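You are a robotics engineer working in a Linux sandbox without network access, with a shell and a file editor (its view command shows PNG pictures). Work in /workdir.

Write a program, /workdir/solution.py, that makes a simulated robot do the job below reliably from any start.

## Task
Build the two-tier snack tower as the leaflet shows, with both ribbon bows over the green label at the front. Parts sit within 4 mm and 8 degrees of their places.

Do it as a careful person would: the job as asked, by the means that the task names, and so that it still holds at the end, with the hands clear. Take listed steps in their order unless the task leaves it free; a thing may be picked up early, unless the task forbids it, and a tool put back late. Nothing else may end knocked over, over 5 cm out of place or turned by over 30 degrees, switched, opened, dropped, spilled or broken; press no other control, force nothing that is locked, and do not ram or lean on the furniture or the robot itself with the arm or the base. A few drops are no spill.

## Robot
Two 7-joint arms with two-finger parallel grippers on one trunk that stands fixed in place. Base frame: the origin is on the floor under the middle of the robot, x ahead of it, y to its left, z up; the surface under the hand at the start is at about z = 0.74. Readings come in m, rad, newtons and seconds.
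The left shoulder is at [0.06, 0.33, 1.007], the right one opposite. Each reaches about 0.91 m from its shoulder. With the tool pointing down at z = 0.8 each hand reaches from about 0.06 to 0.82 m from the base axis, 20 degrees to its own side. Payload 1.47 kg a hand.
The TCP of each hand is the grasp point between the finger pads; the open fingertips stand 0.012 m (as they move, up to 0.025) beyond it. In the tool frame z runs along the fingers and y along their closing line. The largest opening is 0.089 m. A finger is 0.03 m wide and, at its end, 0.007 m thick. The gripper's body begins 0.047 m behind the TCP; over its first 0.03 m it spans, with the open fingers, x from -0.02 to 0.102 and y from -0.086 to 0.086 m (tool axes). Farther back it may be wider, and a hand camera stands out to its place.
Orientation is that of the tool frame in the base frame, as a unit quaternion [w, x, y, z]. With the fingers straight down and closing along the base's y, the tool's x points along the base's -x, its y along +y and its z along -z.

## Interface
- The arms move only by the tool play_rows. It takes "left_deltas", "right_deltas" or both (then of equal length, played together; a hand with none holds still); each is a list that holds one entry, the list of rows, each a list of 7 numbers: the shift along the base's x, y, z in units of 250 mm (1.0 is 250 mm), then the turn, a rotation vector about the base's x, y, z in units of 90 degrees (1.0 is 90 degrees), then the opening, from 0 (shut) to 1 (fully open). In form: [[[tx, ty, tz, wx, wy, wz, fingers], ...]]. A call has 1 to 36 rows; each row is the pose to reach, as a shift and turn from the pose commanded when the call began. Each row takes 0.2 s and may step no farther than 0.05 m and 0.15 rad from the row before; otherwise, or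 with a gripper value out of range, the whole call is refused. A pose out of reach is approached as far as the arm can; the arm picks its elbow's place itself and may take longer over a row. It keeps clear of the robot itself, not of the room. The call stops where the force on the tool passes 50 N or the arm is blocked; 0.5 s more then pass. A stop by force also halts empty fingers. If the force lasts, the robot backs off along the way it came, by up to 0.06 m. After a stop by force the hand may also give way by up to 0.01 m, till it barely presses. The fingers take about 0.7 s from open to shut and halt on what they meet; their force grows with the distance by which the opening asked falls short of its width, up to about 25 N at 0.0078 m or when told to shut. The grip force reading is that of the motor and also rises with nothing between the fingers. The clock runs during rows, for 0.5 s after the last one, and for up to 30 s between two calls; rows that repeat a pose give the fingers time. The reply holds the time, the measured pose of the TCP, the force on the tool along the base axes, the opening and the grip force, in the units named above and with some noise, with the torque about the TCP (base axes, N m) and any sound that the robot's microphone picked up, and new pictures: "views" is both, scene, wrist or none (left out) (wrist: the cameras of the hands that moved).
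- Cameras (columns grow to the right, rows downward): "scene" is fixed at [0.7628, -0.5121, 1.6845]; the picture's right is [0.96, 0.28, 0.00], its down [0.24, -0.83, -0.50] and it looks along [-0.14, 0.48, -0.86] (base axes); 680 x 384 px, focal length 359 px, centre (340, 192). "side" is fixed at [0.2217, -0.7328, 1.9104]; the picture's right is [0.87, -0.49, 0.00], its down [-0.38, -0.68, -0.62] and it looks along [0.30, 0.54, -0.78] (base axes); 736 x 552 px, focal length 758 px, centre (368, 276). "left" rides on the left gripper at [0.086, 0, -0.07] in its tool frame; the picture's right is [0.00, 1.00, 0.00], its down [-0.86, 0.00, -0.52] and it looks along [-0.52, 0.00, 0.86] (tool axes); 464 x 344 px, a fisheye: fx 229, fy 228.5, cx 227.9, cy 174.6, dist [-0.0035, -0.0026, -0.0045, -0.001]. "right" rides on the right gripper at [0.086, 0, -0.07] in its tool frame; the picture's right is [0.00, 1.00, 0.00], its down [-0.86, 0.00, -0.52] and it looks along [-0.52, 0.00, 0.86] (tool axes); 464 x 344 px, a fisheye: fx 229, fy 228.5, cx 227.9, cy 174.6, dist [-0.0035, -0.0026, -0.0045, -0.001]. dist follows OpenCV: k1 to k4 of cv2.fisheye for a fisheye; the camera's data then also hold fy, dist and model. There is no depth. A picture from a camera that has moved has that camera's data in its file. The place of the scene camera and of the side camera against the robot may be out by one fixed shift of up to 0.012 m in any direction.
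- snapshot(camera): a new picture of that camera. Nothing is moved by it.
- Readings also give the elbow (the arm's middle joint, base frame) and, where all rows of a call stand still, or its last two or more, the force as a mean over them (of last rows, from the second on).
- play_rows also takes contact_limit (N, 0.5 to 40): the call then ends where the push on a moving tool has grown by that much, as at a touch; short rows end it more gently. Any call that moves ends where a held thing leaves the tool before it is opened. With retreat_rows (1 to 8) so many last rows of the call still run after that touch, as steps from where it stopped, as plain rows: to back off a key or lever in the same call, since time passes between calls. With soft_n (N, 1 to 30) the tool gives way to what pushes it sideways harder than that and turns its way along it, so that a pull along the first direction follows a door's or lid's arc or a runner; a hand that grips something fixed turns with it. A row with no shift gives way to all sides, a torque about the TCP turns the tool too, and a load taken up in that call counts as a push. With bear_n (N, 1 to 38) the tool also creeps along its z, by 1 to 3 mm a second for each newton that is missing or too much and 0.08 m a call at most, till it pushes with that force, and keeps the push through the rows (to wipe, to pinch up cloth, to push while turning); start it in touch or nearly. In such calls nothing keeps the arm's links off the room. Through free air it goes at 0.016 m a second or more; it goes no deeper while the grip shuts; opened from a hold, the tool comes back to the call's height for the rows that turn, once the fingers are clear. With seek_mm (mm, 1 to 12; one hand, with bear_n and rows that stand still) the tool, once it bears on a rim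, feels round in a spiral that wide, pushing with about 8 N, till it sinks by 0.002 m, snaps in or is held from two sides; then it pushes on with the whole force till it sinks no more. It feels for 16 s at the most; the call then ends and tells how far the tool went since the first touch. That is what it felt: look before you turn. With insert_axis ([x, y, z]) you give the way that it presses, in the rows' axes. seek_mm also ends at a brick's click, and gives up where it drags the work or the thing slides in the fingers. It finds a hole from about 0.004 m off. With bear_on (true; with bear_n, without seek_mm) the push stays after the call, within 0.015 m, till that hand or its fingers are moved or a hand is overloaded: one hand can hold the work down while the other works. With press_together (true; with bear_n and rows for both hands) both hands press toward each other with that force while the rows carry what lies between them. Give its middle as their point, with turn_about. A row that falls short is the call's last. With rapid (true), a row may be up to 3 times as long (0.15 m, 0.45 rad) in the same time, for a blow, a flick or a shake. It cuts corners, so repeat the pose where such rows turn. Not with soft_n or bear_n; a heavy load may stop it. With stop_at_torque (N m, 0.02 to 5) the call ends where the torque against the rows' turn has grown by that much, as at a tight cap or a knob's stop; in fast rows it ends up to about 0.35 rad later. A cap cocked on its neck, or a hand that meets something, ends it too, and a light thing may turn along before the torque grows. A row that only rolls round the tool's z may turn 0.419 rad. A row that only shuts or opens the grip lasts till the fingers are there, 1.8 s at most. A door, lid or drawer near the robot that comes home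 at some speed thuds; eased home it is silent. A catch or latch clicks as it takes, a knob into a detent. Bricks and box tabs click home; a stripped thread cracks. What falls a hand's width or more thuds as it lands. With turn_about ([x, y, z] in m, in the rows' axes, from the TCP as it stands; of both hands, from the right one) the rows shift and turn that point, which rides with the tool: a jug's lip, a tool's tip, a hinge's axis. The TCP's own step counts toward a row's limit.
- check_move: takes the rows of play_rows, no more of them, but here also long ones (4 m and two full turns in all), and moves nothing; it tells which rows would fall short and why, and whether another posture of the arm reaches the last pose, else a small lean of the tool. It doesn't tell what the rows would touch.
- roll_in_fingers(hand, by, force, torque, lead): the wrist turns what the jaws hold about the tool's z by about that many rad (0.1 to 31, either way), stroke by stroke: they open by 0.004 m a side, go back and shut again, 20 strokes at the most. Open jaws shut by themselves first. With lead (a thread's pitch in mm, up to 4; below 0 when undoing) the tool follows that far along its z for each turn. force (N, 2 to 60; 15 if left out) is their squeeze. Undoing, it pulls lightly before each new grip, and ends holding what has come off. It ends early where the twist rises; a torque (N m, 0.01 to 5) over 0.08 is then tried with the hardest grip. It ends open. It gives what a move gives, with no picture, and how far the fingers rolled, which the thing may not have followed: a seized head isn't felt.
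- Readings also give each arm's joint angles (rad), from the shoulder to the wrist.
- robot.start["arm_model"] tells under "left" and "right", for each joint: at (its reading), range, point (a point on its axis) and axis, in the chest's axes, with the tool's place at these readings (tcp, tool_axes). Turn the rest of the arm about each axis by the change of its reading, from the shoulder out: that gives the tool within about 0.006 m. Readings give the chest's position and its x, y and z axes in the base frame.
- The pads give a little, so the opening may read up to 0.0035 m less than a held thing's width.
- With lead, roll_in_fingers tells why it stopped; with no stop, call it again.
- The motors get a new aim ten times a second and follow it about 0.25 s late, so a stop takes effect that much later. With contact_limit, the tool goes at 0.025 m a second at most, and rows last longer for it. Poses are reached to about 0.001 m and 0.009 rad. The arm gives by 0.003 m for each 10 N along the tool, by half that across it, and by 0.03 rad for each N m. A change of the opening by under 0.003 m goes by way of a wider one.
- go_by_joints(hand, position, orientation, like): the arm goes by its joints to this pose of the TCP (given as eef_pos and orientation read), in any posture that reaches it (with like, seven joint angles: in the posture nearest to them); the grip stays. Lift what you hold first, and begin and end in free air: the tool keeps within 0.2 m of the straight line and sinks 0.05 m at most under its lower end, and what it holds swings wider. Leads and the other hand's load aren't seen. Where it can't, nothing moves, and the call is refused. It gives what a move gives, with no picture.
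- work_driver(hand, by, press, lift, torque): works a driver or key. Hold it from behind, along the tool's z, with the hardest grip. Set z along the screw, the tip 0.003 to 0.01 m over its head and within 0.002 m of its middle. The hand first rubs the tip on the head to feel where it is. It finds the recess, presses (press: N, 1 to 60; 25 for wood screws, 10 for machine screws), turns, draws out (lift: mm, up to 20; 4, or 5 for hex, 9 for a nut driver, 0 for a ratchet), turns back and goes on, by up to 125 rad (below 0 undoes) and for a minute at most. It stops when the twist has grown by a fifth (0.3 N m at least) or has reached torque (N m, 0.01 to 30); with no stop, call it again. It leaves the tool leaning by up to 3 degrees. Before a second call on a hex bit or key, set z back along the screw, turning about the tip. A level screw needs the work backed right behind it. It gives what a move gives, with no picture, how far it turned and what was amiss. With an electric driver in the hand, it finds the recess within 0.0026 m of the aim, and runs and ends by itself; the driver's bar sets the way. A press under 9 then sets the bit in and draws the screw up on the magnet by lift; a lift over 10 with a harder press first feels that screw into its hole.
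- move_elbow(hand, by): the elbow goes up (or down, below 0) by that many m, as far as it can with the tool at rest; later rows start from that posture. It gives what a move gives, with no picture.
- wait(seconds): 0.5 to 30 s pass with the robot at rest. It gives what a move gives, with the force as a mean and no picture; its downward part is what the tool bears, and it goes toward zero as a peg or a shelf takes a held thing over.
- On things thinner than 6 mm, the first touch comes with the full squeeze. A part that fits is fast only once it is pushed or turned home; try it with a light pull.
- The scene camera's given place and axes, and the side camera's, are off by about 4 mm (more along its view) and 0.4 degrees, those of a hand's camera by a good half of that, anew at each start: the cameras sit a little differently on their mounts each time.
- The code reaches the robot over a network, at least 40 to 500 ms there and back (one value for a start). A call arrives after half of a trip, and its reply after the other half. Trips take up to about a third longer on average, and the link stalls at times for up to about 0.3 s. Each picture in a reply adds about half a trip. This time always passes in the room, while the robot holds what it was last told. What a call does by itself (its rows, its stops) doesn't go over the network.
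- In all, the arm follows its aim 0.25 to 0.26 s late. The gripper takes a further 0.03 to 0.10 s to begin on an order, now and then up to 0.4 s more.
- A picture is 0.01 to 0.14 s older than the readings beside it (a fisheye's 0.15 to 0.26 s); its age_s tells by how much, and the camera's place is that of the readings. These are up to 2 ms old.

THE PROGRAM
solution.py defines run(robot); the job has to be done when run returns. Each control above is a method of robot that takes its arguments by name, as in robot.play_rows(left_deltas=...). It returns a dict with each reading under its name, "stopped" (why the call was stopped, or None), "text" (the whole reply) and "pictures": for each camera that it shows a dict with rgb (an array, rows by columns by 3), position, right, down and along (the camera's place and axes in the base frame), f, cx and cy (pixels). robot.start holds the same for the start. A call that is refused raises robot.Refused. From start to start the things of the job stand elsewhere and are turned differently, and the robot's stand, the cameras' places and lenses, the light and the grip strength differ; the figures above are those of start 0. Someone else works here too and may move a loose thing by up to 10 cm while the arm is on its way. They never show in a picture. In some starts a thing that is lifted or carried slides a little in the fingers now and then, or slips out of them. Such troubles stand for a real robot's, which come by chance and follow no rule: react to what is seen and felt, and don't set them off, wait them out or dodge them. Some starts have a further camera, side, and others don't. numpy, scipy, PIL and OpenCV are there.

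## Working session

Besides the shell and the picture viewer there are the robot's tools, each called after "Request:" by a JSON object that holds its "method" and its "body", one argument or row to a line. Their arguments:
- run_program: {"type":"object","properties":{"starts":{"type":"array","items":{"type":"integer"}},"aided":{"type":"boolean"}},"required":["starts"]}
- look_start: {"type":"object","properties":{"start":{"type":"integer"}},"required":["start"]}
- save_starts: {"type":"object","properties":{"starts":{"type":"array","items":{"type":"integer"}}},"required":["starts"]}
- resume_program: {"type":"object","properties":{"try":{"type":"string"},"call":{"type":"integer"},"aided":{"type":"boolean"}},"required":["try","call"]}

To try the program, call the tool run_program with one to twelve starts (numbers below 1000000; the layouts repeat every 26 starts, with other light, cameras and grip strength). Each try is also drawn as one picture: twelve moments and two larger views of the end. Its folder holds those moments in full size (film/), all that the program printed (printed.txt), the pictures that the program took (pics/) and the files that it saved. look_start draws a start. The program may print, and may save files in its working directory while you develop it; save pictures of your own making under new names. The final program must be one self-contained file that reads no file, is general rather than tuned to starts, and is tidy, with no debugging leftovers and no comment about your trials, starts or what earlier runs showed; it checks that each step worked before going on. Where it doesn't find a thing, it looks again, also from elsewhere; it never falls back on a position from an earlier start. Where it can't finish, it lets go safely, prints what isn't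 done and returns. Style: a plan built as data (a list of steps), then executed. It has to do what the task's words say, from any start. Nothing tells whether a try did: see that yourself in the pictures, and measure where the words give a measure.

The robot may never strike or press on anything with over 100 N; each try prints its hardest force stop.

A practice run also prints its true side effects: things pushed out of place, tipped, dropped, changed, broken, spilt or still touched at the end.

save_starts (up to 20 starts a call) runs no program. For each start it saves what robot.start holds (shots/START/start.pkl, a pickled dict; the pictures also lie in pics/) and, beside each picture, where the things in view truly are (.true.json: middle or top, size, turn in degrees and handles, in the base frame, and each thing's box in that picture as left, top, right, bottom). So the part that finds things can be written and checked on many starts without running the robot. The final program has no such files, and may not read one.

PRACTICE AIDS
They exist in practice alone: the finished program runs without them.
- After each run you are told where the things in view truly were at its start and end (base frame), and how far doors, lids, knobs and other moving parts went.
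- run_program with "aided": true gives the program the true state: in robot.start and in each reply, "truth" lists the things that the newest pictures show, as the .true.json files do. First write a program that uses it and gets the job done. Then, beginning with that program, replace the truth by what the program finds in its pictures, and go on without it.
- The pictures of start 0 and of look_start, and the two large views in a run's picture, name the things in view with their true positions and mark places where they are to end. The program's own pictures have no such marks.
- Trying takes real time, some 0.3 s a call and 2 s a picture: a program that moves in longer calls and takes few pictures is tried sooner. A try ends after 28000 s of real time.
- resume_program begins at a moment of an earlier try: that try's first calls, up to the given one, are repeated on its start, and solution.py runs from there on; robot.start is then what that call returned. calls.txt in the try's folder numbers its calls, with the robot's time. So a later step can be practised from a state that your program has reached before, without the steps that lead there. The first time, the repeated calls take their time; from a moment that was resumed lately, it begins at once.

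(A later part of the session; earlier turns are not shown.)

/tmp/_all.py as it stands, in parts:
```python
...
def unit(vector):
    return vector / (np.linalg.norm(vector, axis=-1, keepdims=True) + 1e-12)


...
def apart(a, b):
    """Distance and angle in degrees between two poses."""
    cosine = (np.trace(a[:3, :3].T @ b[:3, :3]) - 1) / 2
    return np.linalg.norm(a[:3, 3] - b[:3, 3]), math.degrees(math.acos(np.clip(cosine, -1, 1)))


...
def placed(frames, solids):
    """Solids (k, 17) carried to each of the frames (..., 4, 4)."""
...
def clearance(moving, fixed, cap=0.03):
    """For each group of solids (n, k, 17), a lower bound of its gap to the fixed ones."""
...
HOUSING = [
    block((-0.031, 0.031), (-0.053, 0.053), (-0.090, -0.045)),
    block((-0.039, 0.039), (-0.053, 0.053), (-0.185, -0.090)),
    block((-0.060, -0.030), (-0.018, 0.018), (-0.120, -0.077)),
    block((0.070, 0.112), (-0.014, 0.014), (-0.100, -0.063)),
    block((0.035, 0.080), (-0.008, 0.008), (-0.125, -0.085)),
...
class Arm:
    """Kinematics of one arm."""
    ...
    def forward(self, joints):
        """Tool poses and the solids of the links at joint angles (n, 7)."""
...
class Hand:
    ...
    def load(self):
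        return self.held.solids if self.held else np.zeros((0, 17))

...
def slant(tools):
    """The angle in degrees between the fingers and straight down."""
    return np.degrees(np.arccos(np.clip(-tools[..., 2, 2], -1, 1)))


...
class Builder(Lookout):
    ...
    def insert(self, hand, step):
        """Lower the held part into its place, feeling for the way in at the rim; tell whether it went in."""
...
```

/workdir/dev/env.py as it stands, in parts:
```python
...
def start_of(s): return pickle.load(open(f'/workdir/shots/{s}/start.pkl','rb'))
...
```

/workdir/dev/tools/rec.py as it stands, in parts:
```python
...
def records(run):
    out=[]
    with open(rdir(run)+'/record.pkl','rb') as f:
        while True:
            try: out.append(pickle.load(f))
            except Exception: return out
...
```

```bash
cd /workdir; grep -v -E '^\[[0-9]+\] (short|track base|search (green|brown|toffee)|missing|seek)' runs/014_start0/printed.txt | cut -c1-150 | awk '/STEP lower the large/{p=1} p' | head -130
```

```text
[243] STEP lower the large hoop round the packs 450
[243] fetch right large hoop [ 0.5809 -0.3395  0.762 ] slant 15 0.058 0.008 2.65
[247] track large hoop [-0.52 -0.54  0.  ] 0.432 0.959 196
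[250] gripped 0 [0.59 0.2  0.42] 0.393 [-0.7  0.5  2.4]
[254] measure large hoop 0.905 148 0.919 [ 0.54  0.12 -0.3 ] 0.823 [ 0.29  0.22 -0.34] 1.41
[256] measure large hoop 0.905 148 0.926 [-0.3  -0.05  0.07] 0.136 [-0.51 -0.05  0.01] 0.699
[258] INSERT lower the large hoop round the packs [ 0.6   0.37 -0.47] 0.248 [ 0.4 -0.4  1.3]
[262] track large hoop [ 0.28  1.93 -0.07] 0.912 0.957 23
[262] STEP set the upper tier on the column 484
[262] fetch right upper tier [ 0.6901 -0.2001  0.814 ] slant 0 0.026 0.01 9.18e-07
[265] track upper tier [-0.92  1.13  0.  ] 0.168 0.897 195
[268] gripped 0.0001 [ 0.0407 -0.0361 -0.8   ] 0.264 [ 0.2  0.3 -0.1]
[272] track card column [ 0.8  -0.51 -0.08] 0.369 0.744 39
[272] measure upper tier 0.864 147 0.871 [-0.85 -0.59 -0.13] 1.06 [-0.89 -0.61 -0.08] 1.06
[274] gone brown pack [0.6068 0.0457 0.8092] 189 437 0.5 34
Trouble, set the upper tier on the column: the brown pack is not where it was.
[282] STEP set the upper tier on the column 516
[285] track card column [-0.47  0.23 -0.11] 0.196 0.775 40
[285] measure upper tier 0.891 147 0.925 [0.02 0.33 0.17] 0.11 [-0.02  0.33  0.26] 0.111
[287] gone base [ 0.5602 -0.0005  0.781 ] 64 129 0.333 6
Trouble, set the upper tier on the column: the base is not where it was.
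[294] STEP set the upper tier on the column 538
[297] gone brown pack [0.6076 0.0452 0.8092] 0 322 0.435 23
[297] track card column [-0.12 -0.11 -0.11] 0.0819 0.846 39
[297] measure upper tier 0.891 147 0.912 [-0.16  0.15 -0.42] 0.0688 [-0.18  0.15 -0.35] 0.0777
[299] track card column [0. 0. 0.] 0 0 0
[299] measure upper tier 0.899 149 0.931 [ 0.93 -0.46  0.17] 0.13 [ 0.79 -0.45  0.25] 0.065
[301] gone brown pack [0.6087 0.0454 0.8092] 352 479 0.438 32
[301] track card column [0. 0. 0.] 0 0 0
[301] measure upper tier 0.892 148 0.898 [-0.28  0.38 -0.35] 0.127 [-0.3   0.4  -0.28] 0.151
[303] INSERT set the upper tier on the column [0.37 0.3  2.04] 0.173 [ 0.2  0.3 -1.1]
[307] track upper tier [-0.61 -1.46  0.82] 0.549 0.974 190
[307] STEP put a toffee bar at the back of the upper tier 555
[307] fetch left toffee bar [0.5704 0.2677 0.784 ] slant 0 0.032 0.007 6.21e-07
[311] track toffee bar [0.55 0.25 0.  ] 0.0437 1 60
[314] gripped -0.0002 [0.51 1.17 0.2 ] 0.0619 [ 0.6  0.6 -0.4]
[318] gone large hoop [0.5516 0.0033 0.7939] 99 309 0.455 66
Trouble, put a toffee bar at the back of the upper tier: the large hoop is not where it was.
[326] STEP put a toffee bar at the back of the upper tier 590
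[329] track upper tier [-0.96  2.09  0.12] 1.09 0.991 107
[329] measure toffee bar 0.846 39 0.875 [-0.94  0.19 -0.3 ] 0.329 [-1.18  0.19  0.27] 0.692
[331] track upper tier [-0.89 -0.   -0.17] 0.531 0.948 96
[331] measure toffee bar 0.737 38 0.949 [-0.16  0.15 -0.07] 0.36 [ 3.38 -0.17  1.43] 3.89
[333] INSERT put a toffee bar at the back of the upper tier [ 0.92  0.68 16.23] 0.31 [-1.   1.1  0.5]
[334] SOUGHT [ 0.32  0.84 15.86] 0.343 [ 0.6 -1.   4.7]
[336] track upper tier [ 0.65 -0.39  0.02] 0.15 0.956 90
[336] measure toffee bar 0.903 31 0.935 [-1.15 -0.    0.01] 0.648 [-4.24 -0.08 11.78] 5.72
[338] INSERT put a toffee bar at the back of the upper tier [ 0.37  0.69 16.07] 0.304 [0.4 0.2 0.6]
[339] SOUGHT [ 5.46 -0.22  2.35] 0.29 [-0.1  0.2  1.6]
[343] track toffee bar [ 0.83 -0.5   0.11] 0.0871 0.652 46
[343] STEP put a toffee bar at the right of the upper tier 638
[343] fetch right toffee bar [0.3334 0.076  0.775 ] slant 0 0.032 0.007 3.94e-05
[347] track toffee bar [-0.3   0.29  0.  ] 0.373 0.933 60
[350] gripped 0.0002 [-0.51 -0.78 -0.2 ] 0.117 [-0.2 -0.2  0. ]
[355] track upper tier [ 1.09 -0.25  0.04] 0.735 0.962 182
[355] measure toffee bar 0.897 39 0.846 [ 0.4046 -0.3861 -0.5444] 0.326 [ 0.5161 -0.4474 -0.77  ] 0.293
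[357] track upper tier [ 0.3  -0.49  0.12] 0.439 0.886 167
[357] measure toffee bar 0.882 17 1 [ 1.1068 -0.0513  0.7534] 1.04 [-6.15 -0.09 -0.04] 6.63
[359] INSERT put a toffee bar at the right of the upper tier [ 0.57  0.6  16.5 ] 0.261 [-0.2 -0.7  1.4]
[360] SOUGHT [-0.73 -0.79 16.52] 0.722 [ 1.6 -1.   4.5]
[362] gone base [0.5612 0.0003 0.781 ] 0 127 0 0
Trouble, put a toffee bar at the right of the upper tier: the base is not where it was.
[371] STEP put a toffee bar at the right of the upper tier 700
[374] track upper tier [-1.5   0.43  0.05] 0.789 0.948 193
[374] measure toffee bar 0.703 37 0.784 [ 2.69 -0.03 -1.74] 1.15 [ 5.82 -0.03 -0.62] 5.49
[376] gone base [0.5612 0.0003 0.781 ] 0 126 0 0
[376] track upper tier [ 0.42 -0.05  0.25] 0.138 0.956 159
[376] measure toffee bar 1 16 1 [-0.42  0.1  -0.06] 0.667 [-0.84  0.12 -0.17] 1.08
[378] INSERT put a toffee bar at the right of the upper tier [ 0.8  -0.46 18.32] 0.382 [0.3 0.5 0.5]
[379] SOUGHT [-0.31 -5.28  4.63] 0.775 [0.2 0.1 1.7]
[380] INSERT put a toffee bar at the right of the upper tier [ 0.2  -3.77  4.52] 0.391 [-1.  -0.1  2.7]
[382] gone large hoop [0.5526 0.0027 0.7939] 89 123 0.385 13
Trouble, put a toffee bar at the right of the upper tier: the large hoop is not where it was.
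[390] STEP put a toffee bar at the right of the upper tier 744
[393] track upper tier [ 0.23 -0.39 -0.06] 0.142 0.948 193
[393] measure toffee bar 0.842 38 0.769 [ 2.42 -0.28 -0.56] 1.41 [ 5.15 -0.29  2.21] 7.51
[395] track upper tier [0.2  0.1  0.02] 0.147 0.918 170
[395] measure toffee bar 0.889 18 1 [-0.55 -0.18  0.01] 0.595 [-6.72  0.14 -1.84] 7.28
[397] INSERT put a toffee bar at the right of the upper tier [ 0.16 -0.26 20.02] 0.156 [-0.3  0.   0.1]
[398] SOUGHT [ 3.69  3.13 20.12] 2.38 [-0.9 -2.4  5.9]
[400] gone toffee bar [ 0.5979 -0.0031  0.8966] 1770 1123 0.368 57
Trouble, put a toffee bar at the right of the upper tier: the toffee bar is not where it was.
[408] STEP put a toffee bar at the right of the upper tier 790
[411] track upper tier [ 0.26  3.03 -0.09] 1.56 0.903 196
[411] measure toffee bar 0.528 36 0.9 [ 0.9551  0.276  -0.6864] 0.404 [7.66 0.25 4.9 ] 12
[413] track upper tier [ 0.42 -0.97 -0.02] 0.0952 0.973 182
[413] measure toffee bar 0.825 40 0.85 [ 0.8172 -0.2896 -0.7729] 0.597 [ 0.9635 -0.3219 -1.0819] 0.478
[415] track upper tier [-0.1  -0.34  0.12] 0.315 0.892 167
[415] measure toffee bar 0.875 16 1 [ 1.1603 -0.0403  0.6543] 1.42 [-6.64 -0.11 -0.14] 6.99
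[417] INSERT put a toffee bar at the right of the upper tier [ 0.31  0.41 16.66] 0.157 [-0.2 -0.7  0.1]
[418] SOUGHT [ 1.1  -0.1  16.15] 0.687 [ 0.2 -0.6  6.1]
[420] gone base [0.5612 0.0003 0.781 ] 0 128 0 0
[420] track upper tier [-0.24  0.1   0.09] 0.688 0.935 170
[420] measure toffee bar 0.929 14 0.938 [0.1  0.   0.05] 0.243 [-3.11 -0.1   0.15] 2.52
[422] INSERT put a toffee bar at the right of the upper tier [-0.23  0.22 16.4 ] 0.482 [0.4 0.4 1. ]
[423] SOUGHT [ 1.96 -1.98 16.21] 0.88 [0.  0.8 4.2]
[425] track upper tier [ 0.69  0.04 -0.05] 0.62 0.975 162
[425] measure toffee bar 0.947 19 1 [ 0.48  0.09 -0.39] 0.138 [8.49 0.09 1.36] 9.84
[427] INSERT put a toffee bar at the right of the upper tier [-1.03  0.35 17.03] 0.524 [0.3 0.1 0.9]
[428] SOUGHT [ 1.27 -1.67 16.73] 1.15 [0.9 0.  3.6]
[430] track upper tier [-0.02  0.46  0.15] 0.295 0.948 172
[430] measure toffee bar 0.842 19 1 [ 0.71  0.15 -0.12] 0.281 [8.13 0.   1.8 ] 9.62
[432] INSERT put a toffee bar at the right of the upper tier [-0.82  0.74  2.  ] 0.437 [0.2 0.6 1.5]
[436] track toffee bar [-0.57 -1.79  0.45] 0.908 0.839 31
[436] STEP put a toffee bar at the left of the upper tier 873
[436] fetch left toffee bar [0.6646 0.161  0.784 ] slant 8.54e-07 0.032 0.007 3.55e-05
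[440] track toffee bar [0.34 0.46 0.  ] 0.63 0.85 60
[443] gripped 0 [-0.16  0.22 -0.2 ] 0.124 [-0.1  0.4  1.5]
[447] gone large hoop [0.5526 0.0027 0.7939] 310 261 0.461 89
Trouble, put a toffee bar at the left of the upper tier: the large hoop is not where it was.
[455] STEP put a toffee bar at the left of the upper tier 909
[458] track upper tier [ 0.47 -1.01  0.07] 0.186 0.987 79
[458] measure toffee bar 0.692 39 0.816 [1.42 0.56 0.17] 0.204 [-1.38  0.58 -2.74] 7.62
[461] track upper tier [ 0.01  1.15 -0.23] 0.647 0.871 171
[461] measure toffee bar 0.564 39 1 [3.95 0.44 0.3 ] 2.53 [ 1.5  -0.49  5.77] 7.89
[464] gone large hoop [0.5526 0.0027 0.7939] 244 346 0.393 84
[464] track upper tier [-0.16 -0.6   0.08] 0.165 0.988 83
[464] measure toffee bar 0.878 41 0.881 [-0.0948 -0.1184  0.7624] 0.719 [-0.58 -0.12  1.85] 1.29
[466] track upper tier [ 0.41 -1.64 -0.27] 0.896 0.804 92
[466] measure toffee bar 0.81 42 0.952 [-0.45 -0.09 -0.32] 0.176 [ 2.85 -0.02  0.6 ] 3.33
[468] INSERT put a toffee bar at the left of the upper tier [ 0.48  0.25 15.92] 0.168 [ 0.9 -0.9  0.2]
[469] SOUGHT [ 2.12 -2.5  15.79] 0.908 [-0.9  1.1  5.2]
[471] track upper tier [ 0.03 -1.69 -0.29] 0.517 0.897 97
[471] measure toffee bar 0.912 34 0.912 [-0.75  0.1   0.44] 0.648 [-1.9   0.05  0.29] 1.8
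[473] INSERT put a toffee bar at the left of the upper tier [-0.15 -0.45 16.22] 0.313 [-0.1  0.7  1.9]
[474] SOUGHT [ 3.43 -0.27 16.44] 0.326 [-1.8  1.4  4.4]
[476] track upper tier [ 0.07  0.85 -0.08] 0.449 0.857 105
[476] measure toffee bar 0.762 42 0.952 [-0.8  -0.05  0.18] 0.472 [-2.95 -0.02 -0.02] 2.4
[478] INSERT put a toffee bar at the left of the upper tier [0.39 1.19 2.3 ] 0.339 [0.3 0.4 1.1]
[482] track toffee bar [-0.44  0.86  0.13] 0.421 0.696 46
```

View /workdir/runs/014_start0/film.png

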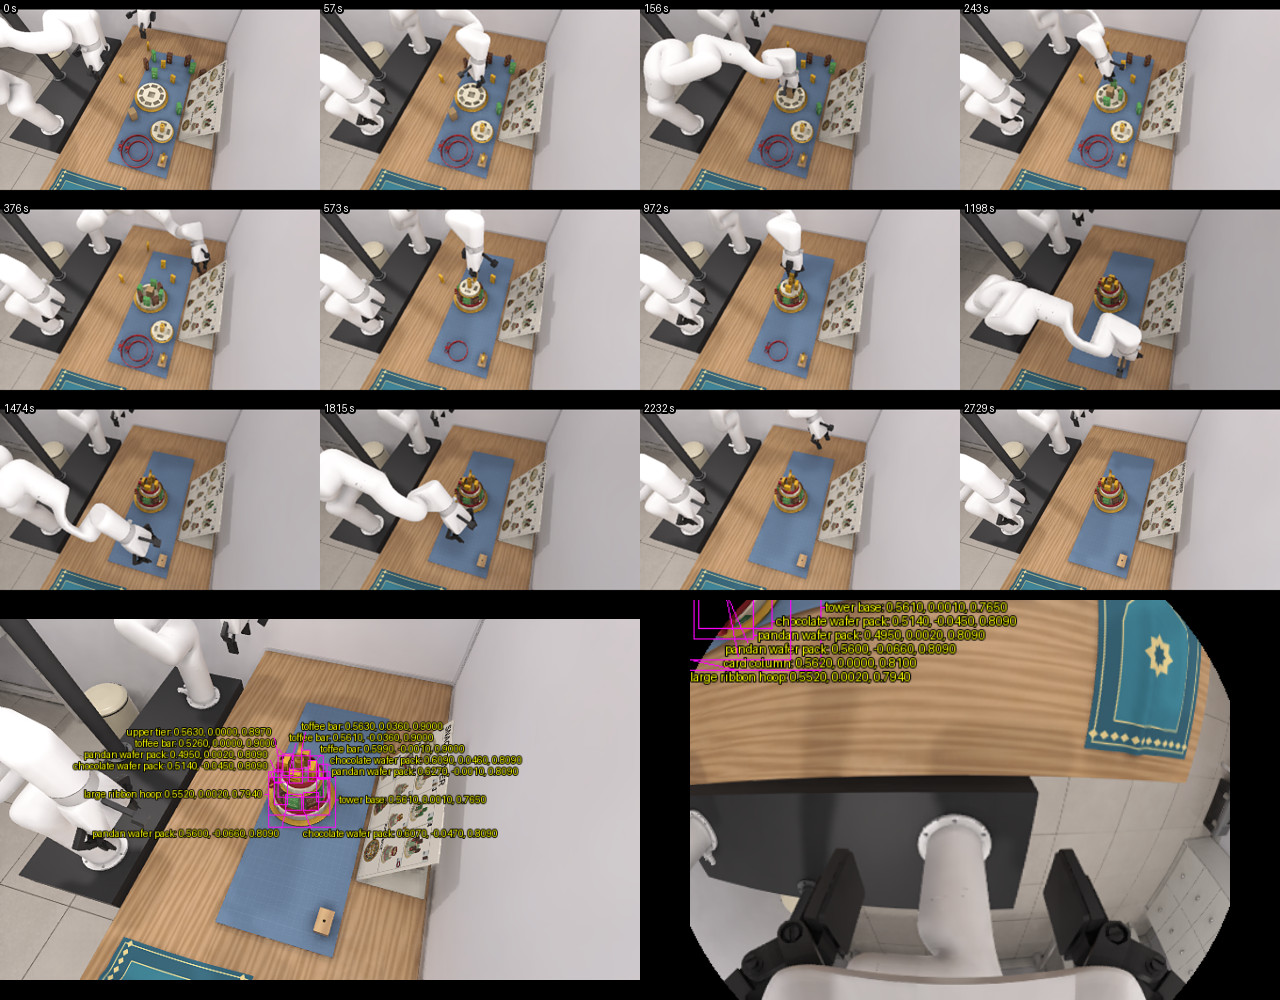

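```bash
cd /workdir; grep -v -E '^\[[0-9]+\] (short|track base|missing|seek)' runs/014_start0/printed.txt | cut -c1-140 | awk '/STEP lower the small/{p=1} p' | head -62; grep seek runs/014_start0/printed.txt | cut -c1-170 | head -22
```

```text
[591] STEP lower the small hoop round the bars 1.16e+03
[591] fetch right small hoop [ 0.586  -0.3394  0.762 ] slant 15 0.058 0.008 2.41
[595] track small hoop [-0.81 -0.33  0.  ] 0.622 0.974 232
[598] gripped 0.0002 [-0.356   0.16   -0.7844] 0.241 [0.7 0.9 0.5]
[603] track upper tier [ 0.17  0.01 -0.  ] 0.466 0.952 105
[603] measure small hoop 0.913 206 0.913 [ 0.41  0.24 -1.54] 0.871 [ 0.4   0.23 -1.54] 0.879
[605] track upper tier [ 0.11 -0.06 -0.21] 0.127 0.912 102
[605] measure small hoop 0.922 205 0.917 [-1.85 -1.52  3.14] 3.21 [-1.83 -1.52  3.12] 3.65
[607] INSERT lower the small hoop round the bars [ 0.6  -0.06  1.71] 0.128 [-0.1 -0.9  0.9]
[611] track small hoop [0.66 0.42 2.67] 0.932 0.93 100
[611] STEP put the crescent in the post 1.2e+03
[611] fetch right crescent topper [ 0.7342 -0.3519  0.803 ] slant 2.89 0.014 0.009 1.04
[615] track crescent topper [-2.41  1.35  0.23] 0.51 0.586 70
[618] gripped -0.0002 [ 0.55 -0.74  0.42] 0.231 [ 0.4 -0.5  0.6]
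[622] track upper tier [ 0.12  0.65 -0.05] 0.166 0.979 94
[622] measure crescent topper 0.684 19 0.75 [ 0.92 -0.03  0.36] 0.118 [ 2.76 -0.01  4.98] 8.42
[624] track upper tier [ 0.21 -0.1  -0.06] 0.237 0.945 91
[624] measure crescent topper 0.65 20 0.75 [0.1  0.34 0.05] 0.278 [2.66 0.43 0.43] 5.01
[626] INSERT put the crescent in the post [ 0.15  0.18 26.94] 0.311 [-0.6 -0.3  1. ]
[627] SOUGHT [-0.8   0.52 22.54] 0.407 [-0.1 -0.2 -0.3]
[628] INSERT put the crescent in the post [ 0.3062  1.1021 -0.7629] 0.303 [0.6 0.9 3.1]
[632] track crescent topper [-1.54 -2.22 -0.08] 1.34 0.459 74
[632] STEP check the whole tower 1.24e+03
[640] gone large hoop [0.5521 0.0035 0.7939] 562 723 0.411 241
[640] final card column [ 0.23 -1.58 -0.57] 0.351 0 0
[640] final green pack [0.93 1.19 0.16] 0.654 0.73 37
[640] final green pack [1.85 0.19 0.1 ] 1.8 0.716 67
[640] final green pack [ 0.77 -0.14  0.07] 1.09 0.726 62
[640] final green pack [ 1.13 -2.06  0.07] 2.04 0.812 96
[640] final brown pack [ 1.76  1.03 -0.01] 1.01 0.821 39
[640] final brown pack [0.02 0.38 0.37] 0.333 0.708 72
[640] final brown pack [0.65 0.05 0.05] 0.157 0.389 72
[640] final brown pack [-0.92 -1.09  0.17] 0.449 0.77 74
[640] final upper tier [1.97 0.39 0.95] 1.89 0.84 200
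[640] final toffee bar [-0.2838 -0.1666  0.9684] 0.816 0.741 81
[640] final toffee bar [-1.06  1.    2.14] 1.14 0.784 102
[640] final toffee bar [-0.17  0.29  2.  ] 0.899 0.765 136
[640] final toffee bar [ 0.16 -0.01  2.16] 0.766 0.776 143
[640] final small hoop [0.41 0.97 1.48] 1.49 0.608 378
[640] final crescent topper [-2.57 -1.53 -0.42] 1.24 0.532 299
Trouble, check the whole tower: a part is out of its place.
[696] STEP lower the large hoop round the packs 1.36e+03
Trouble, lower the large hoop round the packs: no grip on the large hoop was found.
[747] STEP lower the large hoop round the packs 1.45e+03
Trouble, lower the large hoop round the packs: no grip on the large hoop was found.
[798] STEP lower the large hoop round the packs 1.55e+03
Trouble, lower the large hoop round the packs: no grip on the large hoop was found.
[849] STEP lower the large hoop round the packs 1.65e+03
Trouble, lower the large hoop round the packs: no grip on the large hoop was found.
[900] STEP lower the large hoop round the packs 1.74e+03
Trouble, lower the large hoop round the packs: no grip on the large hoop was found.
[951] gone base [0.5608 0.001  0.781 ] 798 3864 0.508 608
[951] search base [ 0.2623 -0.7948  0.772 ] 462 0.54 0.37
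[951] STEP lower the large hoop round the packs 1.84e+03
Trouble, lower the large hoop round the packs: no grip on the large hoop was found.
[978] gone brown pack [0.6095 0.0457 0.8094] 1811 912 0.519 314
[1002] gone card column [ 0.561  -0.0003  0.8094] 93 174 0.51 49
[1002] gone green pack [ 0.6272 -0.0012  0.8092] 1514 760 0.498 321
[1002] STEP stand the column in the base's middle 1.94e+03
Trouble, stand the column in the base's middle: no grip on the card column was found.
[1053] gone brown pack [ 0.6067 -0.0468  0.809 ] 1276 534 0.517 261
[1053] STEP stand the column in the base's middle 2.04e+03
[59] seek  
[113] seek  it sank and bears again, or is held from two sides; the comm
[188] seek   it sank and bears again, or is held from two sides; the com
[334] seek  
[339] seek  it sank and bears again, or is held from two sides; the comm
[360] seek  
[379] seek   it sank and bears again, or is held from two sides; the com
[398] seek  
[418] seek  
[423] seek  
[428] seek  
[469] seek  
[474] seek  
[627] seek  
```

```bash
cd /workdir; for s in 5 19; do echo == $s; grep -E 'INSERT set|SOUGHT|gone|Trouble|search|INSERT put a toffee|track upper' runs/014_start$s/printed.txt | awk '!/^\[[0-9][0-9]\] search/' | cut -c1-130 | head -42; done
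```

```text
== 5
[228] SOUGHT [-0.72  0.5  -0.29] 0.684 [-0.3  0.2  0. ]
[271] track upper tier [-0.91  0.02  0.  ] 0.0748 0.933 194
[284] INSERT set the upper tier on the column [-0.11 -0.54  1.44] 0.175 [-0.6 -0.3  0.4]
[288] track upper tier [-0.0725 -1.1129  0.9057] 0.129 0.963 188
[299] gone large hoop [0.5127 0.0766 0.794 ] 202 221 0.471 68
Trouble, put a toffee bar at the back of the upper tier: the large hoop is not where it was.
[307] gone large hoop [0.5127 0.0766 0.794 ] 787 819 0.519 216
[334] gone base [0.5214 0.0767 0.781 ] 920 3522 0.511 493
[334] search base [0.5319 0.0766 0.781 ] 9163 0.46 0.32
[334] gone base [0.5319 0.0766 0.781 ] 2488 3383 0.454 584
[334] gone green pack [0.5965 0.0597 0.8092] 718 1459 0.217 203
[334] gone green pack [0.5492 0.1398 0.809 ] 838 1651 0.33 191
[334] gone green pack [0.4683 0.094  0.809 ] 203 1287 0.336 116
[334] gone brown pack [0.5656 0.0194 0.8094] 1793 1179 0.47 200
[334] gone brown pack [0.5887 0.1105 0.8095] 659 1323 0.318 198
[334] gone brown pack [0.475  0.0432 0.809 ] 1146 880 0.446 121
[334] gone brown pack [0.4979 0.1339 0.8091] 515 1968 0.469 245
[365] gone card column [0.5326 0.0763 0.8094] 263 950 0.503 169
Trouble, stand the column in the base's middle: the base is not in its place.
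Trouble, stand the column in the base's middle: the base is not in its place.
Trouble, stand the column in the base's middle: the base is not in its place.
Trouble, stand the column in the base's middle: the base is not in its place.
[603] search base [0.3607 0.5743 0.772 ] 1325 0.49 0.32
[612] gone green pack [0.515  0.0123 0.8093] 1903 854 0.345 84
Trouble, stand the column in the base's middle: the green pack is not where it was.
[643] gone base [0.3607 0.5743 0.772 ] 0 3911 0.25 573
Trouble, stand the column in the base's middle: the base is not in its place.
Trouble, stand the column in the base's middle: the base is not in its place.
Trouble, stand the column in the base's middle: the base is not in its place.
== 19
[74] SOUGHT [ 0.03  0.58 -0.27] 0.67 [ 0.6 -0.3  0.1]
[93] SOUGHT [-0.3687 -0.96   -0.8996] 0.113 [0.8 0.3 0. ]
Trouble, put a green pack at the right of the base: the green pack slipped out of the fingers.
[112] search green pack [0.7142 0.1802 0.795 ] 3757 0.89 0.84
Trouble, put a brown pack at the front left of the base: the brown pack slipped out of the fingers.
[271] search brown pack [0.5628 0.0981 0.795 ] 3555 0.87 0.71
[311] track upper tier [-0.76  0.67  0.  ] 0.256 0.876 194
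[324] INSERT set the upper tier on the column [0.11 0.11 9.01] 0.232 [0.6 0.  0.2]
[325] SOUGHT [ 0.21 -0.02  1.52] 0.547 [-0.3  0.6  0.9]
[329] track upper tier [-1.23 -0.02  0.63] 0.433 0.963 189
[340] track upper tier [-0.35 -0.34  0.13] 0.0291 1 105
[342] track upper tier [-0.22  0.27  0.09] 0.222 0.928 83
[344] INSERT put a toffee bar at the back of the upper tier [ 0.98 -0.83 17.13] 0.318 [ 0.3 -0.4  1. ]
[345] SOUGHT [ 6.88 -3.03  2.83] 0.41 [-0.1  0.8  0.6]
Trouble, put a toffee bar at the right of the upper tier: the toffee bar slipped out of the fingers.
[384] search toffee bar [0.3929 0.0364 0.775 ] 1871 0.9 0.72
[396] track upper tier [ 0.56 -1.13  0.11] 1.98 0.968 186
[398] track upper tier [ 0.11 -0.18  0.32] 0.19 0.969 162
[400] INSERT put a toffee bar at the right of the upper tier [ 0.9  -0.83 19.64] 0.0386 [-0.1  0.2  1.2]
[401] SOUGHT [ 2.9  -0.23 19.35] 1.62 [ 0.1 -0.8  6. ]
[403] track upper tier [0.67 2.15 0.12] 2.22 0.912 160
[405] INSERT put a toffee bar at the right of the upper tier [ 0.87 -0.63 20.45] 0.318 [-0.1 -1.   1.7]
[406] SOUGHT [ 1.65  3.82 21.61] 2.2 [-2.1 -1.6  5.2]
[408] track upper tier [-0.79 -0.66 -0.04] 0.0822 0.951 164
[410] INSERT put a toffee bar at the right of the upper tier [-0.45  0.6  20.68] 0.206 [1.2 0.1 1.2]
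[411] SOUGHT [ 2.27  2.18 20.39] 1.43 [-0.4 -2.2  5.6]
[413] track upper tier [ 0.28  1.35 -0.1 ] 0.375 0.918 158
[415] INSERT put a toffee bar at the right of the upper tier [-0.63  1.04 20.66] 0.476 [ 0.2 -0.1  1.8]
[416] SOUGHT [ 1.59  1.32 20.82] 2.13 [-1.1 -0.6  5. ]
[440] track upper tier [-0.44 -0.66 -0.06] 0.241 0.974 189
[442] track upper tier [-0.09  0.18  0.21] 0.345 0.958 165
[444] INSERT put a toffee bar at the right of the upper tier [-0.56 -1.41 15.  ] 0.138 [ 0.4 -0.8 -0.3]
[445] SOUGHT [-1.75  1.29  2.7 ] 0.117 [ 0.1 -0.6  1.1]
Trouble, put a toffee bar at the left of the upper tier: the right arm found no free way.
[489] gone large hoop [ 0.5156 -0.1551  0.7939] 288 287 0.487 76
Trouble, put a toffee bar at the left of the upper tier: the large hoop is not where it was.
[498] gone large hoop [ 0.5156 -0.1551  0.7939] 822 741 0.452 228
[526] gone base [ 0.5236 -0.1551  0.781 ] 742 3863 0.486 558
[526] search base [ 0.5362 -0.15    0.781 ] 11020 0.53 0.31
[526] gone base [ 0.5362 -0.15    0.781 ] 2922 2934 0.457 562
[526] gone green pack [ 0.592  -0.1136  0.8091] 326 2448 0.312 192
[526] gone green pack [ 0.5731 -0.2048  0.8091] 14 2067 0.461 141
```

```bash
cd /workdir; grep -v -E '^\[[0-9]+\] (track base|missing|seek)' runs/014_start9/printed.txt | cut -c1-170 | grep -v '^ ' | tail -22 | head -16
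```

```text
Trouble, put a green pack at the front of the base: the right arm found no free way.
[244] refused it found no way there; nothing moved
[245] refused it found no way there; nothing moved
[247] refused it found no way there; nothing moved
[247] STEP put a green pack at the front of the base 449
[247] set down [ 0.3963 -0.0608  0.74  ] [ 0. -0.  1.] 45
[248] refused it found no way there; nothing moved
[249] refused it found no way there; nothing moved
[251] refused it found no way there; nothing moved
Trouble, put a green pack at the front of the base: the right arm found no free way.
[252] refused it found no way there; nothing moved
[253] refused it found no way there; nothing moved
[254] refused it found no way there; nothing moved
[255] refused it found no way there; nothing moved
[257] refused it found no way there; nothing moved
[257] STEP put a green pack at the front of the base 453
```

```bash
cd /workdir; grep -n -m1 refused runs/014_start9/printed.txt; grep -v -E '^\[[0-9]+\] (track base|missing|seek)' runs/014_start9/printed.txt | cut -c1-190 | grep -v '^ ' | awk '/STEP put a green pack at the front/{p=1} p' | head -32; echo; grep -v -E '^\[[0-9]+\] (track base|missing|seek)' runs/014_start19/printed.txt | cut -c1-170 | awk '/STEP put a toffee bar at the left/{p=1} p' | head -30
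```

```text
128:[233] refused it found no way there; nothing moved
[222] STEP put a green pack at the front of the base 424
[222] fetch right green pack [ 0.3948 -0.0729  0.751 ] slant 45 0.038 0.007 1.12
[227] track green pack [1.82 1.77 0.  ] 0.103 0.978 45
[230] gripped -0.0008 [ 0.37  0.35 -0.07] 0.128 [-1.3 -0.4 -0.4]
[232] set down [ 0.3963 -0.0608  0.74  ] [ 0. -0.  1.] 45
[233] refused it found no way there; nothing moved
[234] refused it found no way there; nothing moved
[236] refused it found no way there; nothing moved
Trouble, put a green pack at the front of the base: the right arm found no free way.
[237] refused it found no way there; nothing moved
[239] refused it found no way there; nothing moved
[239] STEP put a green pack at the front of the base 445
[239] set down [ 0.3963 -0.0608  0.74  ] [ 0. -0.  1.] 45
[240] refused it found no way there; nothing moved
[241] refused it found no way there; nothing moved
[243] refused it found no way there; nothing moved
Trouble, put a green pack at the front of the base: the right arm found no free way.
[244] refused it found no way there; nothing moved
[245] refused it found no way there; nothing moved
[247] refused it found no way there; nothing moved
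[247] STEP put a green pack at the front of the base 449
[247] set down [ 0.3963 -0.0608  0.74  ] [ 0. -0.  1.] 45
[248] refused it found no way there; nothing moved
[249] refused it found no way there; nothing moved
[251] refused it found no way there; nothing moved
Trouble, put a green pack at the front of the base: the right arm found no free way.
[252] refused it found no way there; nothing moved
[253] refused it found no way there; nothing moved
[254] refused it found no way there; nothing moved
[255] refused it found no way there; nothing moved
[257] refused it found no way there; nothing moved
[257] STEP put a green pack at the front of the base 453

[449] STEP put a toffee bar at the left of the upper tier 835
[449] fetch right toffee bar [0.4027 0.2092 0.748 ] slant 45 0.032 0.007 1.18
[453] track toffee bar [ 0.1  -0.38  0.  ] 0.691 0.786 42
[456] gripped 0.0003 [-0.67 -0.35 -0.07] 0.189 [ 0.2  0.4 -0.6]
[458] set down [0.3569 0.0042 0.74  ] [-0.  0.  1.] 45
[460] refused it found no way there; nothing moved
Trouble, put a toffee bar at the left of the upper tier: the right arm found no free way.
[469] STEP put a toffee bar at the left of the upper tier 870
[469] set down [0.3569 0.0042 0.74  ] [-0.  0.  1.] 45
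[472] measure toffee bar 1 32 1 [-0.9233 -0.0193  0.9544] 0.581 [-1.75 -0.04  1.4 ] 4.78
[474] short right [0.0005 0.0003 0.0081] stopped in row 9 (right hand): the force on the tool changed by as much as was asked; the  [ 0.7 -0.4  0.3]
[474] down at [0.57 0.66 0.22]
[478] track toffee bar [0.95 0.7  0.  ] 0.226 0.967 60
[478] STEP put a toffee bar at the left of the upper tier 885
[478] fetch left toffee bar [0.3578 0.0048 0.775 ] slant 0 0.032 0.007 0.000529
[482] track toffee bar [0.44 0.22 0.  ] 0.217 0.983 60
[485] gripped 0 [-0.05 -0.77  0.1 ] 0.196 [-0.7 -0.5  1.1]
[489] gone large hoop [ 0.5156 -0.1551  0.7939] 288 287 0.487 76
Trouble, put a toffee bar at the left of the upper tier: the large hoop is not where it was.
[498] gone large hoop [ 0.5156 -0.1551  0.7939] 822 741 0.452 228
[510] refused it found no way there; nothing moved
[511] refused it found no way there; nothing moved
[513] refused it found no way there; nothing moved
[514] refused it found no way there; nothing moved
[516] refused it found no way there; nothing moved
[526] gone base [ 0.5236 -0.1551  0.781 ] 742 3863 0.486 558
[526] search base [ 0.5362 -0.15    0.781 ] 11020 0.53 0.31
[526] gone base [ 0.5362 -0.15    0.781 ] 2922 2934 0.457 562
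[526] gone green pack [ 0.592  -0.1136  0.8091] 326 2448 0.312 192
[526] gone green pack [ 0.5731 -0.2048  0.8091] 14 2067 0.461 141
```

```bash
cd /workdir/dev; cat > /tmp/t4.py <<'EOF'
import sys,time; sys.path.insert(0,'/workdir/dev/tools')
from rec import *
np.set_printoptions(precision=2)
for run,a,c in (('014_start9',223,246),('014_start19',450,472),('014_start19',505,518)):
    R=records(run); print(run)
    for k in range(a,c):
        n,args,r=R[k]
        if n=='go_by_joints':
            h=args['hand']; prev=[x[2] for x in R[:k] if 'refused' not in x[2]][-1]
            print(k,h[0],'from',np.array(prev[h+'_joint angles']),np.array(prev[h+'_eef_pos']),'like',np.array(args['like']),np.array(args['position']),'REF' if 'refused' in r else np.abs(np.array(r[h+'_joint angles'])-args['like']).max().round(2))
    del R
EOF
python3 /tmp/t4.py; python3 -c "
import pickle,numpy as np
s=pickle.load(open('/workdir/shots/9/start.pkl','rb')); print(s['arm_model']['right']['range'])"; for r in /workdir/runs/014*; do grep -c refused $r/printed.txt; done
```

```text
014_start9
223 l from [0.4  0.4  0.   1.7  0.01 1.04 0.42] [0.59 0.1  0.9 ] like [ 0.   -0.97 -0.    2.6  -0.    1.51 -0.  ] [0.27 0.33 1.03] 0.0
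224 r from [ 0.01 -0.97 -0.01  2.6  -0.    1.51  0.  ] [ 0.27 -0.33  1.03] like [ 0.58 -0.46  0.12  2.59  0.93  0.35 -0.36] [ 0.41 -0.03  1.03] 0.01
225 r from [ 0.58 -0.46  0.12  2.59  0.92  0.35 -0.35] [ 0.41 -0.03  1.03] like [ 1.15  0.06  0.24  2.58  1.86 -0.82 -0.71] [ 0.33 -0.07  0.9 ] 0.11
233 r from [ 1.08  0.08  0.23  2.55  1.81 -0.78 -0.74] [ 0.36 -0.07  0.9 ] like [ 0.95 -0.15  0.12  2.35  0.9   0.29  0.05] [0.32 0.14 1.02] REF
234 r from [ 1.08  0.08  0.23  2.55  1.81 -0.78 -0.74] [ 0.36 -0.07  0.9 ] like [ 0.54 -0.21  0.12  2.32  0.9   0.37 -0.37] [0.48 0.01 1.05] REF
235 r from [ 1.08  0.08  0.23  2.55  1.81 -0.78 -0.74] [ 0.36 -0.07  0.9 ] like [ 1.08 -0.22  0.23  2.55  1.81 -0.78 -0.74] [ 0.36 -0.06  1.01] 0.01
236 r from [ 1.06 -0.23  0.24  2.55  1.81 -0.78 -0.75] [ 0.36 -0.06  1.01] like [ 0.95  0.03  0.11  2.06  0.82  0.63 -0.5 ] [0.29 0.21 1.02] REF
237 r from [ 1.06 -0.23  0.24  2.55  1.81 -0.78 -0.75] [ 0.36 -0.06  1.01] like [ 0.53 -0.6   0.12  2.57  0.91  0.37 -0.38] [ 0.42 -0.04  1.1 ] REF
238 r from [ 1.06 -0.23  0.24  2.55  1.81 -0.78 -0.75] [ 0.36 -0.06  1.01] like [ 1.06 -0.53  0.24  2.55  1.81 -0.78 -0.75] [ 0.35 -0.08  1.13] 0.01
239 r from [ 1.06 -0.53  0.25  2.55  1.81 -0.78 -0.75] [ 0.35 -0.08  1.13] like [ 0.53 -0.75  0.12  2.57  0.91  0.37 -0.38] [ 0.4  -0.05  1.17] REF
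240 r from [ 1.06 -0.53  0.25  2.55  1.81 -0.78 -0.75] [ 0.35 -0.08  1.13] like [ 0.53 -0.51  0.12  2.32  0.91  0.38 -0.38] [ 0.45 -0.01  1.2 ] REF
241 r from [ 1.06 -0.53  0.25  2.55  1.81 -0.78 -0.75] [ 0.35 -0.08  1.13] like [ 0.95 -0.41  0.12  2.13  0.91  0.48  0.04] [0.28 0.15 1.26] REF
242 r from [ 1.06 -0.53  0.25  2.55  1.81 -0.78 -0.75] [ 0.35 -0.08  1.13] like [ 1.06 -0.83  0.25  2.55  1.81 -0.78 -0.75] [ 0.33 -0.12  1.23] 0.01
243 r from [ 1.05 -0.83  0.25  2.55  1.82 -0.77 -0.76] [ 0.33 -0.12  1.23] like [ 0.52 -0.66  0.13  2.32  0.91  0.38 -0.38] [ 0.42 -0.03  1.28] REF
244 r from [ 1.05 -0.83  0.25  2.55  1.82 -0.77 -0.76] [ 0.33 -0.12  1.23] like [ 0.52 -0.9   0.13  2.57  0.91  0.37 -0.38] [ 0.37 -0.07  1.23] REF
245 r from [ 1.05 -0.83  0.25  2.55  1.82 -0.77 -0.76] [ 0.33 -0.12  1.23] like [ 0.52 -1.05  0.13  2.57  0.91  0.37 -0.38] [ 0.34 -0.09  1.29] REF
014_start19
450 r from [ 0.5   0.04 -0.19  1.94 -0.03  1.17 -1.26] [ 0.52 -0.19  0.98] like [ 1.32  0.31  0.    1.83 -0.93  1.05  1.87] [0.34 0.19 0.96] 0.02
451 r from [ 1.3   0.3   0.02  1.83 -0.93  1.05  1.88] [0.34 0.19 0.96] like [ 1.31  0.39 -0.    1.87 -1.    0.97  1.99] [0.34 0.19 0.9 ] 0.01
459 r from [ 1.26  0.42  0.    1.84 -1.    0.95  1.97] [0.36 0.19 0.9 ] like [ 1.26  0.33  0.01  1.8  -0.94  1.03  1.85] [0.36 0.19 0.96] 0.01
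460 r from [ 1.25  0.33  0.02  1.8  -0.94  1.03  1.86] [0.36 0.19 0.96] like [0.79 0.76 0.01 1.1  0.07 2.06 0.11] [0.38 0.02 0.93] REF
461 r from [ 1.25  0.33  0.02  1.8  -0.94  1.03  1.86] [0.36 0.19 0.96] like [-0.   -0.97  0.    2.6   0.    1.51  0.  ] [ 0.27 -0.33  1.03] 0.0
462 l from [ 0.   -0.97  0.    2.6  -0.    1.51  0.  ] [0.27 0.33 1.03] like [-0.18 -0.54  0.07  2.47 -1.19  0.33  0.7 ] [0.54 0.39 1.14] 0.01
463 l from [-0.19 -0.54  0.07  2.48 -1.18  0.32  0.69] [0.54 0.39 1.14] like [-0.37 -0.11  0.13  2.35 -2.37 -0.86  1.39] [0.4  0.24 0.95] 0.01
465 l from [-0.37 -0.12  0.14  2.35 -2.37 -0.86  1.39] [0.4  0.24 0.95] like [ 0.12 -0.99  0.1   2.7  -2.7  -0.91  2.5 ] [0.23 0.19 1.  ] 0.02
467 l from [ 0.11 -0.99  0.1   2.7  -2.69 -0.91  2.48] [0.23 0.19 1.  ] like [ 0.76 -0.84  0.01  2.68 -1.68  0.02  1.93] [ 0.3  -0.    1.15] 0.04
468 l from [ 0.78 -0.84  0.    2.69 -1.65  0.03  1.89] [ 0.3  -0.    1.15] like [ 1.42 -0.69 -0.07  2.66 -0.67  0.96  1.38] [0.23 0.02 1.  ] 0.01
470 l from [ 1.43 -0.69 -0.08  2.66 -0.67  0.96  1.38] [0.23 0.02 1.  ] like [ 0.   -0.97 -0.    2.6  -0.    1.51 -0.  ] [0.27 0.33 1.03] 0.0
471 r from [ 0.   -0.98 -0.    2.6   0.    1.51  0.  ] [ 0.27 -0.33  1.03] like [0.79 0.76 0.01 1.1  0.07 2.06 0.11] [0.38 0.02 0.93] 0.02
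014_start19
505 r from [ 0.46  0.27 -0.59  2.03  0.65  0.33 -0.63] [ 0.68 -0.41  0.95] like [ 0.1   0.13  0.05  2.1   0.42  0.45 -0.71] [ 0.64 -0.23  0.96] 0.01
507 r from [ 0.1   0.13  0.05  2.11  0.41  0.45 -0.7 ] [ 0.64 -0.23  0.96] like [-0.   -0.97  0.    2.6   0.    1.51  0.  ] [ 0.27 -0.33  1.03] 0.01
508 l from [ 0.   -0.97 -0.    2.6   0.    1.51  0.01] [0.27 0.33 1.03] like [ 0.63 -0.39  0.07  2.64 -0.76  0.52  1.29] [0.41 0.09 0.95] 0.01
510 l from [ 0.64 -0.39  0.05  2.64 -0.77  0.53  1.3 ] [0.41 0.09 0.95] like [-0.82 -0.24  0.45  2.36 -2.47 -0.5   2.27] [0.46 0.37 0.95] REF
511 l from [ 0.64 -0.39  0.05  2.64 -0.77  0.53  1.3 ] [0.41 0.09 0.95] like [-0.97 -0.32  0.56  2.22 -2.52 -0.7   2.37] [0.46 0.37 1.01] REF
512 l from [ 0.64 -0.39  0.05  2.64 -0.77  0.53  1.3 ] [0.41 0.09 0.95] like [ 0.79 -0.48 -0.05  2.54 -0.67  0.72  1.18] [0.41 0.09 1.01] 0.04
513 l from [ 0.75 -0.48 -0.02  2.55 -0.65  0.71  1.16] [0.41 0.09 1.01] like [-0.82 -0.24  0.45  2.36 -2.47 -0.5   2.27] [0.46 0.37 0.95] REF
514 l from [ 0.75 -0.48 -0.02  2.55 -0.65  0.71  1.16] [0.41 0.09 1.01] like [-0.78 -0.3   0.29  2.66 -1.64 -0.41  1.33] [0.48 0.37 0.95] REF
515 l from [ 0.75 -0.48 -0.02  2.55 -0.65  0.71  1.16] [0.41 0.09 1.01] like [ 0.8  -0.53 -0.03  2.42 -0.57  0.87  1.06] [0.41 0.09 1.07] 0.02
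516 l from [ 0.78 -0.53 -0.01  2.42 -0.56  0.86  1.05] [0.41 0.09 1.07] like [-0.78 -0.3   0.29  2.66 -1.64 -0.41  1.33] [0.48 0.37 0.95] REF
517 l from [ 0.78 -0.53 -0.01  2.42 -0.56  0.86  1.05] [0.41 0.09 1.07] like [-0.27 -0.57  0.15  2.73  0.26  0.55 -0.32] [0.44 0.37 0.96] 0.01
[[-3.05433, 3.05433], [-2.02458, 2.05949], [-3.05433, 3.05433], [-0.05236, 3.15905], [-3.05433, 3.05433], [-1.65806, 3.10669], [-3.05433, 3.05433]]
2
42
51
21
```

```bash
cd /workdir/dev; cat > /tmp/t5.py <<'EOF'
import sys,time; sys.path.insert(0,'/workdir/dev/tools')
from rec import *
out=[]
for run in sorted(glob.glob('/workdir/runs/01[24]*')):
    R=records(os.path.basename(run)); prev=R[0][2]; arms={h:Arm(prev,h) for h in('left','right')}
    for k,(n,args,r) in enumerate(R):
        if n=='go_by_joints' and k<700:
            h=args['hand']; o='left' if h=='right' else 'right'
            out.append((run[-7:],k,h,np.array(prev[h+'_joint angles']),np.array(args['like']),np.array(prev[o+'_joint angles']),prev[h+'_gripper_width'],prev[h+'_grip_force'],None if 'refused' in r else np.array(r[h+'_joint angles']), 0 if 'refused' in r else r['clock']-prev['clock']))
        if 'refused' not in r: prev=r
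    del R
pickle.dump(out,open('/tmp/swings.pkl','wb'))
EOF
python3 /tmp/t5.py; cat > /tmp/t6.py <<'EOF'
import sys,time; sys.path.insert(0,'/workdir/dev/tools')
from rec import *
np.set_printoptions(precision=2)
st=start_of(0); arms={h:Arm(st,h) for h in('left','right')}; rows=[]; seen=set()
for run,k,h,a,b,o,w,f,res,dt in pickle.load(open('/tmp/swings.pkl','rb')):
    key=(tuple(a.round(1)),tuple(b.round(1)))
    if key in seen: continue
    seen.add(key)
    Q=np.linspace(a,b,31); T,L=arms[h].forward(Q); p=T[:,:3,3]; d=unit(p[-1]-p[0]); s=np.clip((p-p[0])@d,0,np.linalg.norm(p[-1]-p[0]))
    dev=np.linalg.norm(p-p[0]-s[:,None]*d,axis=1).max(); sink=min(p[0,2],p[-1,2])-p[:,2].min(); tilt=slant(T)
    rot=np.array([apart(t,T[0])[1]+apart(t,T[-1])[1] for t in T]).max()-apart(T[0],T[-1])[1]
    z=T[:,:3,2]; ang=lambda u,v: np.degrees(np.arccos(np.clip(u@v,-1,1)))
    zdev=(ang(z,z[0])+ang(z,z[-1])).max()-ang(z[0],z[-1])
    selfgap=min(clearance(placed(t,HOUSING)[None],l[:3],.1)[0] for t,l in zip(T,L))
    rows.append((res is None,f>8,dev,sink,tilt.max(),tilt.max()-max(tilt[0],tilt[-1]),rot,zdev,selfgap,np.abs(a-b).max(),dt,ang(z[0],z[-1])))
    if res is None and (run[-1]!='9' or k<246 or run[-2:]=='19') and len([r for r in rows if r[0]])<40: print(run,k,h[0],np.array(rows[-1][1:]))
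rows=np.array(rows)
for held in (0,1):
    ok=rows[(rows[:,0]==0)&(rows[:,1]==held)]; print(held,len(ok),'max',ok.max(0)[1:],'min',ok.min(0)[8])
EOF
python3 /tmp/t6.py
```

```text
_start5 222 l [ 0.    0.    0.   58.85  0.12  0.26  0.26  0.02  0.12  0.    0.03]
_start0 217 l [ 1.    0.12  0.   44.98  0.    9.06 12.65  0.01  1.77  0.   72.73]
_start0 535 r [ 0.    0.14  0.   66.07 21.24 48.44 52.53  0.03  3.42  0.   17.12]
start19 460 r [ 1.    0.05  0.02 45.    0.   11.33  3.34  0.01  1.75  0.   82.06]
start19 510 l [ 1.    0.11  0.   54.38 19.38 39.21 39.2   0.03  1.7   0.    0.06]
start19 511 l [ 1.    0.14  0.   59.48 24.48 50.65 50.64  0.03  1.75  0.    0.06]
start19 513 l [ 1.    0.14  0.   60.41 25.38 50.69 50.75  0.03  1.82  0.    0.04]
start19 514 l [ 1.    0.08  0.   50.91  5.91 13.87 13.85  0.03  1.53  0.    9.97]
start19 516 l [ 1.    0.1   0.   54.01  9.01 21.7  21.64  0.03  1.55  0.    9.96]
start19 539 l [ 1.    0.05  0.   69.44  2.85  8.17  7.77  0.03  1.2   0.   41.22]
start19 540 l [ 1.    0.08  0.   71.34  4.74 15.93 15.64  0.03  1.54  0.   47.59]
start19 541 l [ 1.    0.09  0.   73.59  6.99 21.83 21.31  0.03  1.52  0.   47.59]
start19 543 l [ 1.    0.1   0.   76.6   9.81 23.18 22.88  0.03  1.63  0.   47.78]
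start19 544 l [ 1.    0.07  0.   77.3  10.51 22.1  21.61  0.03  1.47  0.   41.4 ]
start19 545 l [ 1.    0.08  0.   80.72 13.93 29.9  29.15  0.03  1.54  0.   41.4 ]
start19 547 l [ 1.    0.08  0.   81.51 14.7  28.56 28.04  0.03  1.61  0.   41.37]
start19 571 l [ 1.    0.11  0.   54.5  19.5  39.38 39.39  0.03  1.71  0.    0.17]
start19 572 l [ 1.    0.14  0.   59.61 24.61 50.84 50.85  0.03  1.75  0.    0.17]
start19 669 l [ 1.    0.08  0.   81.54 14.98 29.04 28.55  0.03  1.6   0.   41.29]
start19 696 l [ 1.    0.14  0.   60.35 25.33 50.5  50.59  0.03  1.82  0.    0.09]
start19 697 l [ 1.    0.08  0.   50.88  5.88 13.79 13.75  0.03  1.53  0.    9.98]
_start5 319 l [ 1.    0.04  0.   63.7   0.    1.48  0.61  0.03  1.02  0.   44.4 ]
_start5 321 l [ 1.    0.06  0.   79.7   0.    2.42  0.17  0.03  1.03  0.   54.29]
_start5 347 l [ 1.    0.07  0.   69.43  2.92  8.22  9.44  0.03  1.2   0.   51.41]
_start5 348 l [ 1.    0.11  0.   71.19  4.68 15.8  18.33  0.03  1.54  0.   54.53]
_start5 349 l [ 1.    0.13  0.   73.53  7.02 21.75 24.44  0.02  1.57  0.   54.53]
_start5 351 l [ 1.    0.12  0.   76.45  9.38 21.92 24.5   0.03  1.64  0.   55.02]
_start5 352 l [ 1.    0.11  0.   77.39 10.33 19.99 21.65  0.03  1.47  0.   51.83]
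_start5 353 l [ 1.    0.13  0.   80.86 13.8  27.01 28.65  0.03  1.51  0.   51.83]
_start5 355 l [ 1.    0.12  0.   81.64 14.68 25.79 27.51  0.03  1.59  0.   51.77]
_start5 380 l [ 1.    0.06  0.   80.05  0.    2.36  0.15  0.03  1.03  0.   54.58]
_start5 495 l [ 1.    0.05  0.   66.07  2.26  6.42  6.15  0.03  1.14  0.   46.58]
_start5 496 l [ 1.    0.04  0.   63.81  0.    1.48  0.58  0.03  1.02  0.   44.47]
_start9 233 r [ 1.    0.04  0.   47.4   2.51  3.77  2.87  0.03  1.08  0.   52.06]
_start9 234 r [ 1.    0.05  0.   49.29  2.51  3.09  1.99  0.03  1.16  0.   40.08]
_start9 236 r [ 1.    0.05  0.   55.56  0.53  3.89  7.93  0.03  1.41  0.   63.18]
_start9 237 r [ 1.    0.03  0.   60.96  5.93  4.91  4.57  0.03  1.15  0.   32.18]
_start9 239 r [ 1.    0.03  0.   73.78  6.24  5.91  6.94  0.03  1.15  0.   28.72]
_start9 240 r [ 1.    0.02  0.   73.65  6.11  5.6   6.37  0.03  1.15  0.   30.5 ]
0 457 max [  0.     0.16   0.02  92.14  26.83 110.32  53.67   0.05   3.81  30.6   71.5 ] min 0.007013656375090473
1 236 max [  1.     0.14   0.01 122.88  21.42 100.58  43.55   0.04   4.21   8.8   71.78] min 0.006534303052644887
```

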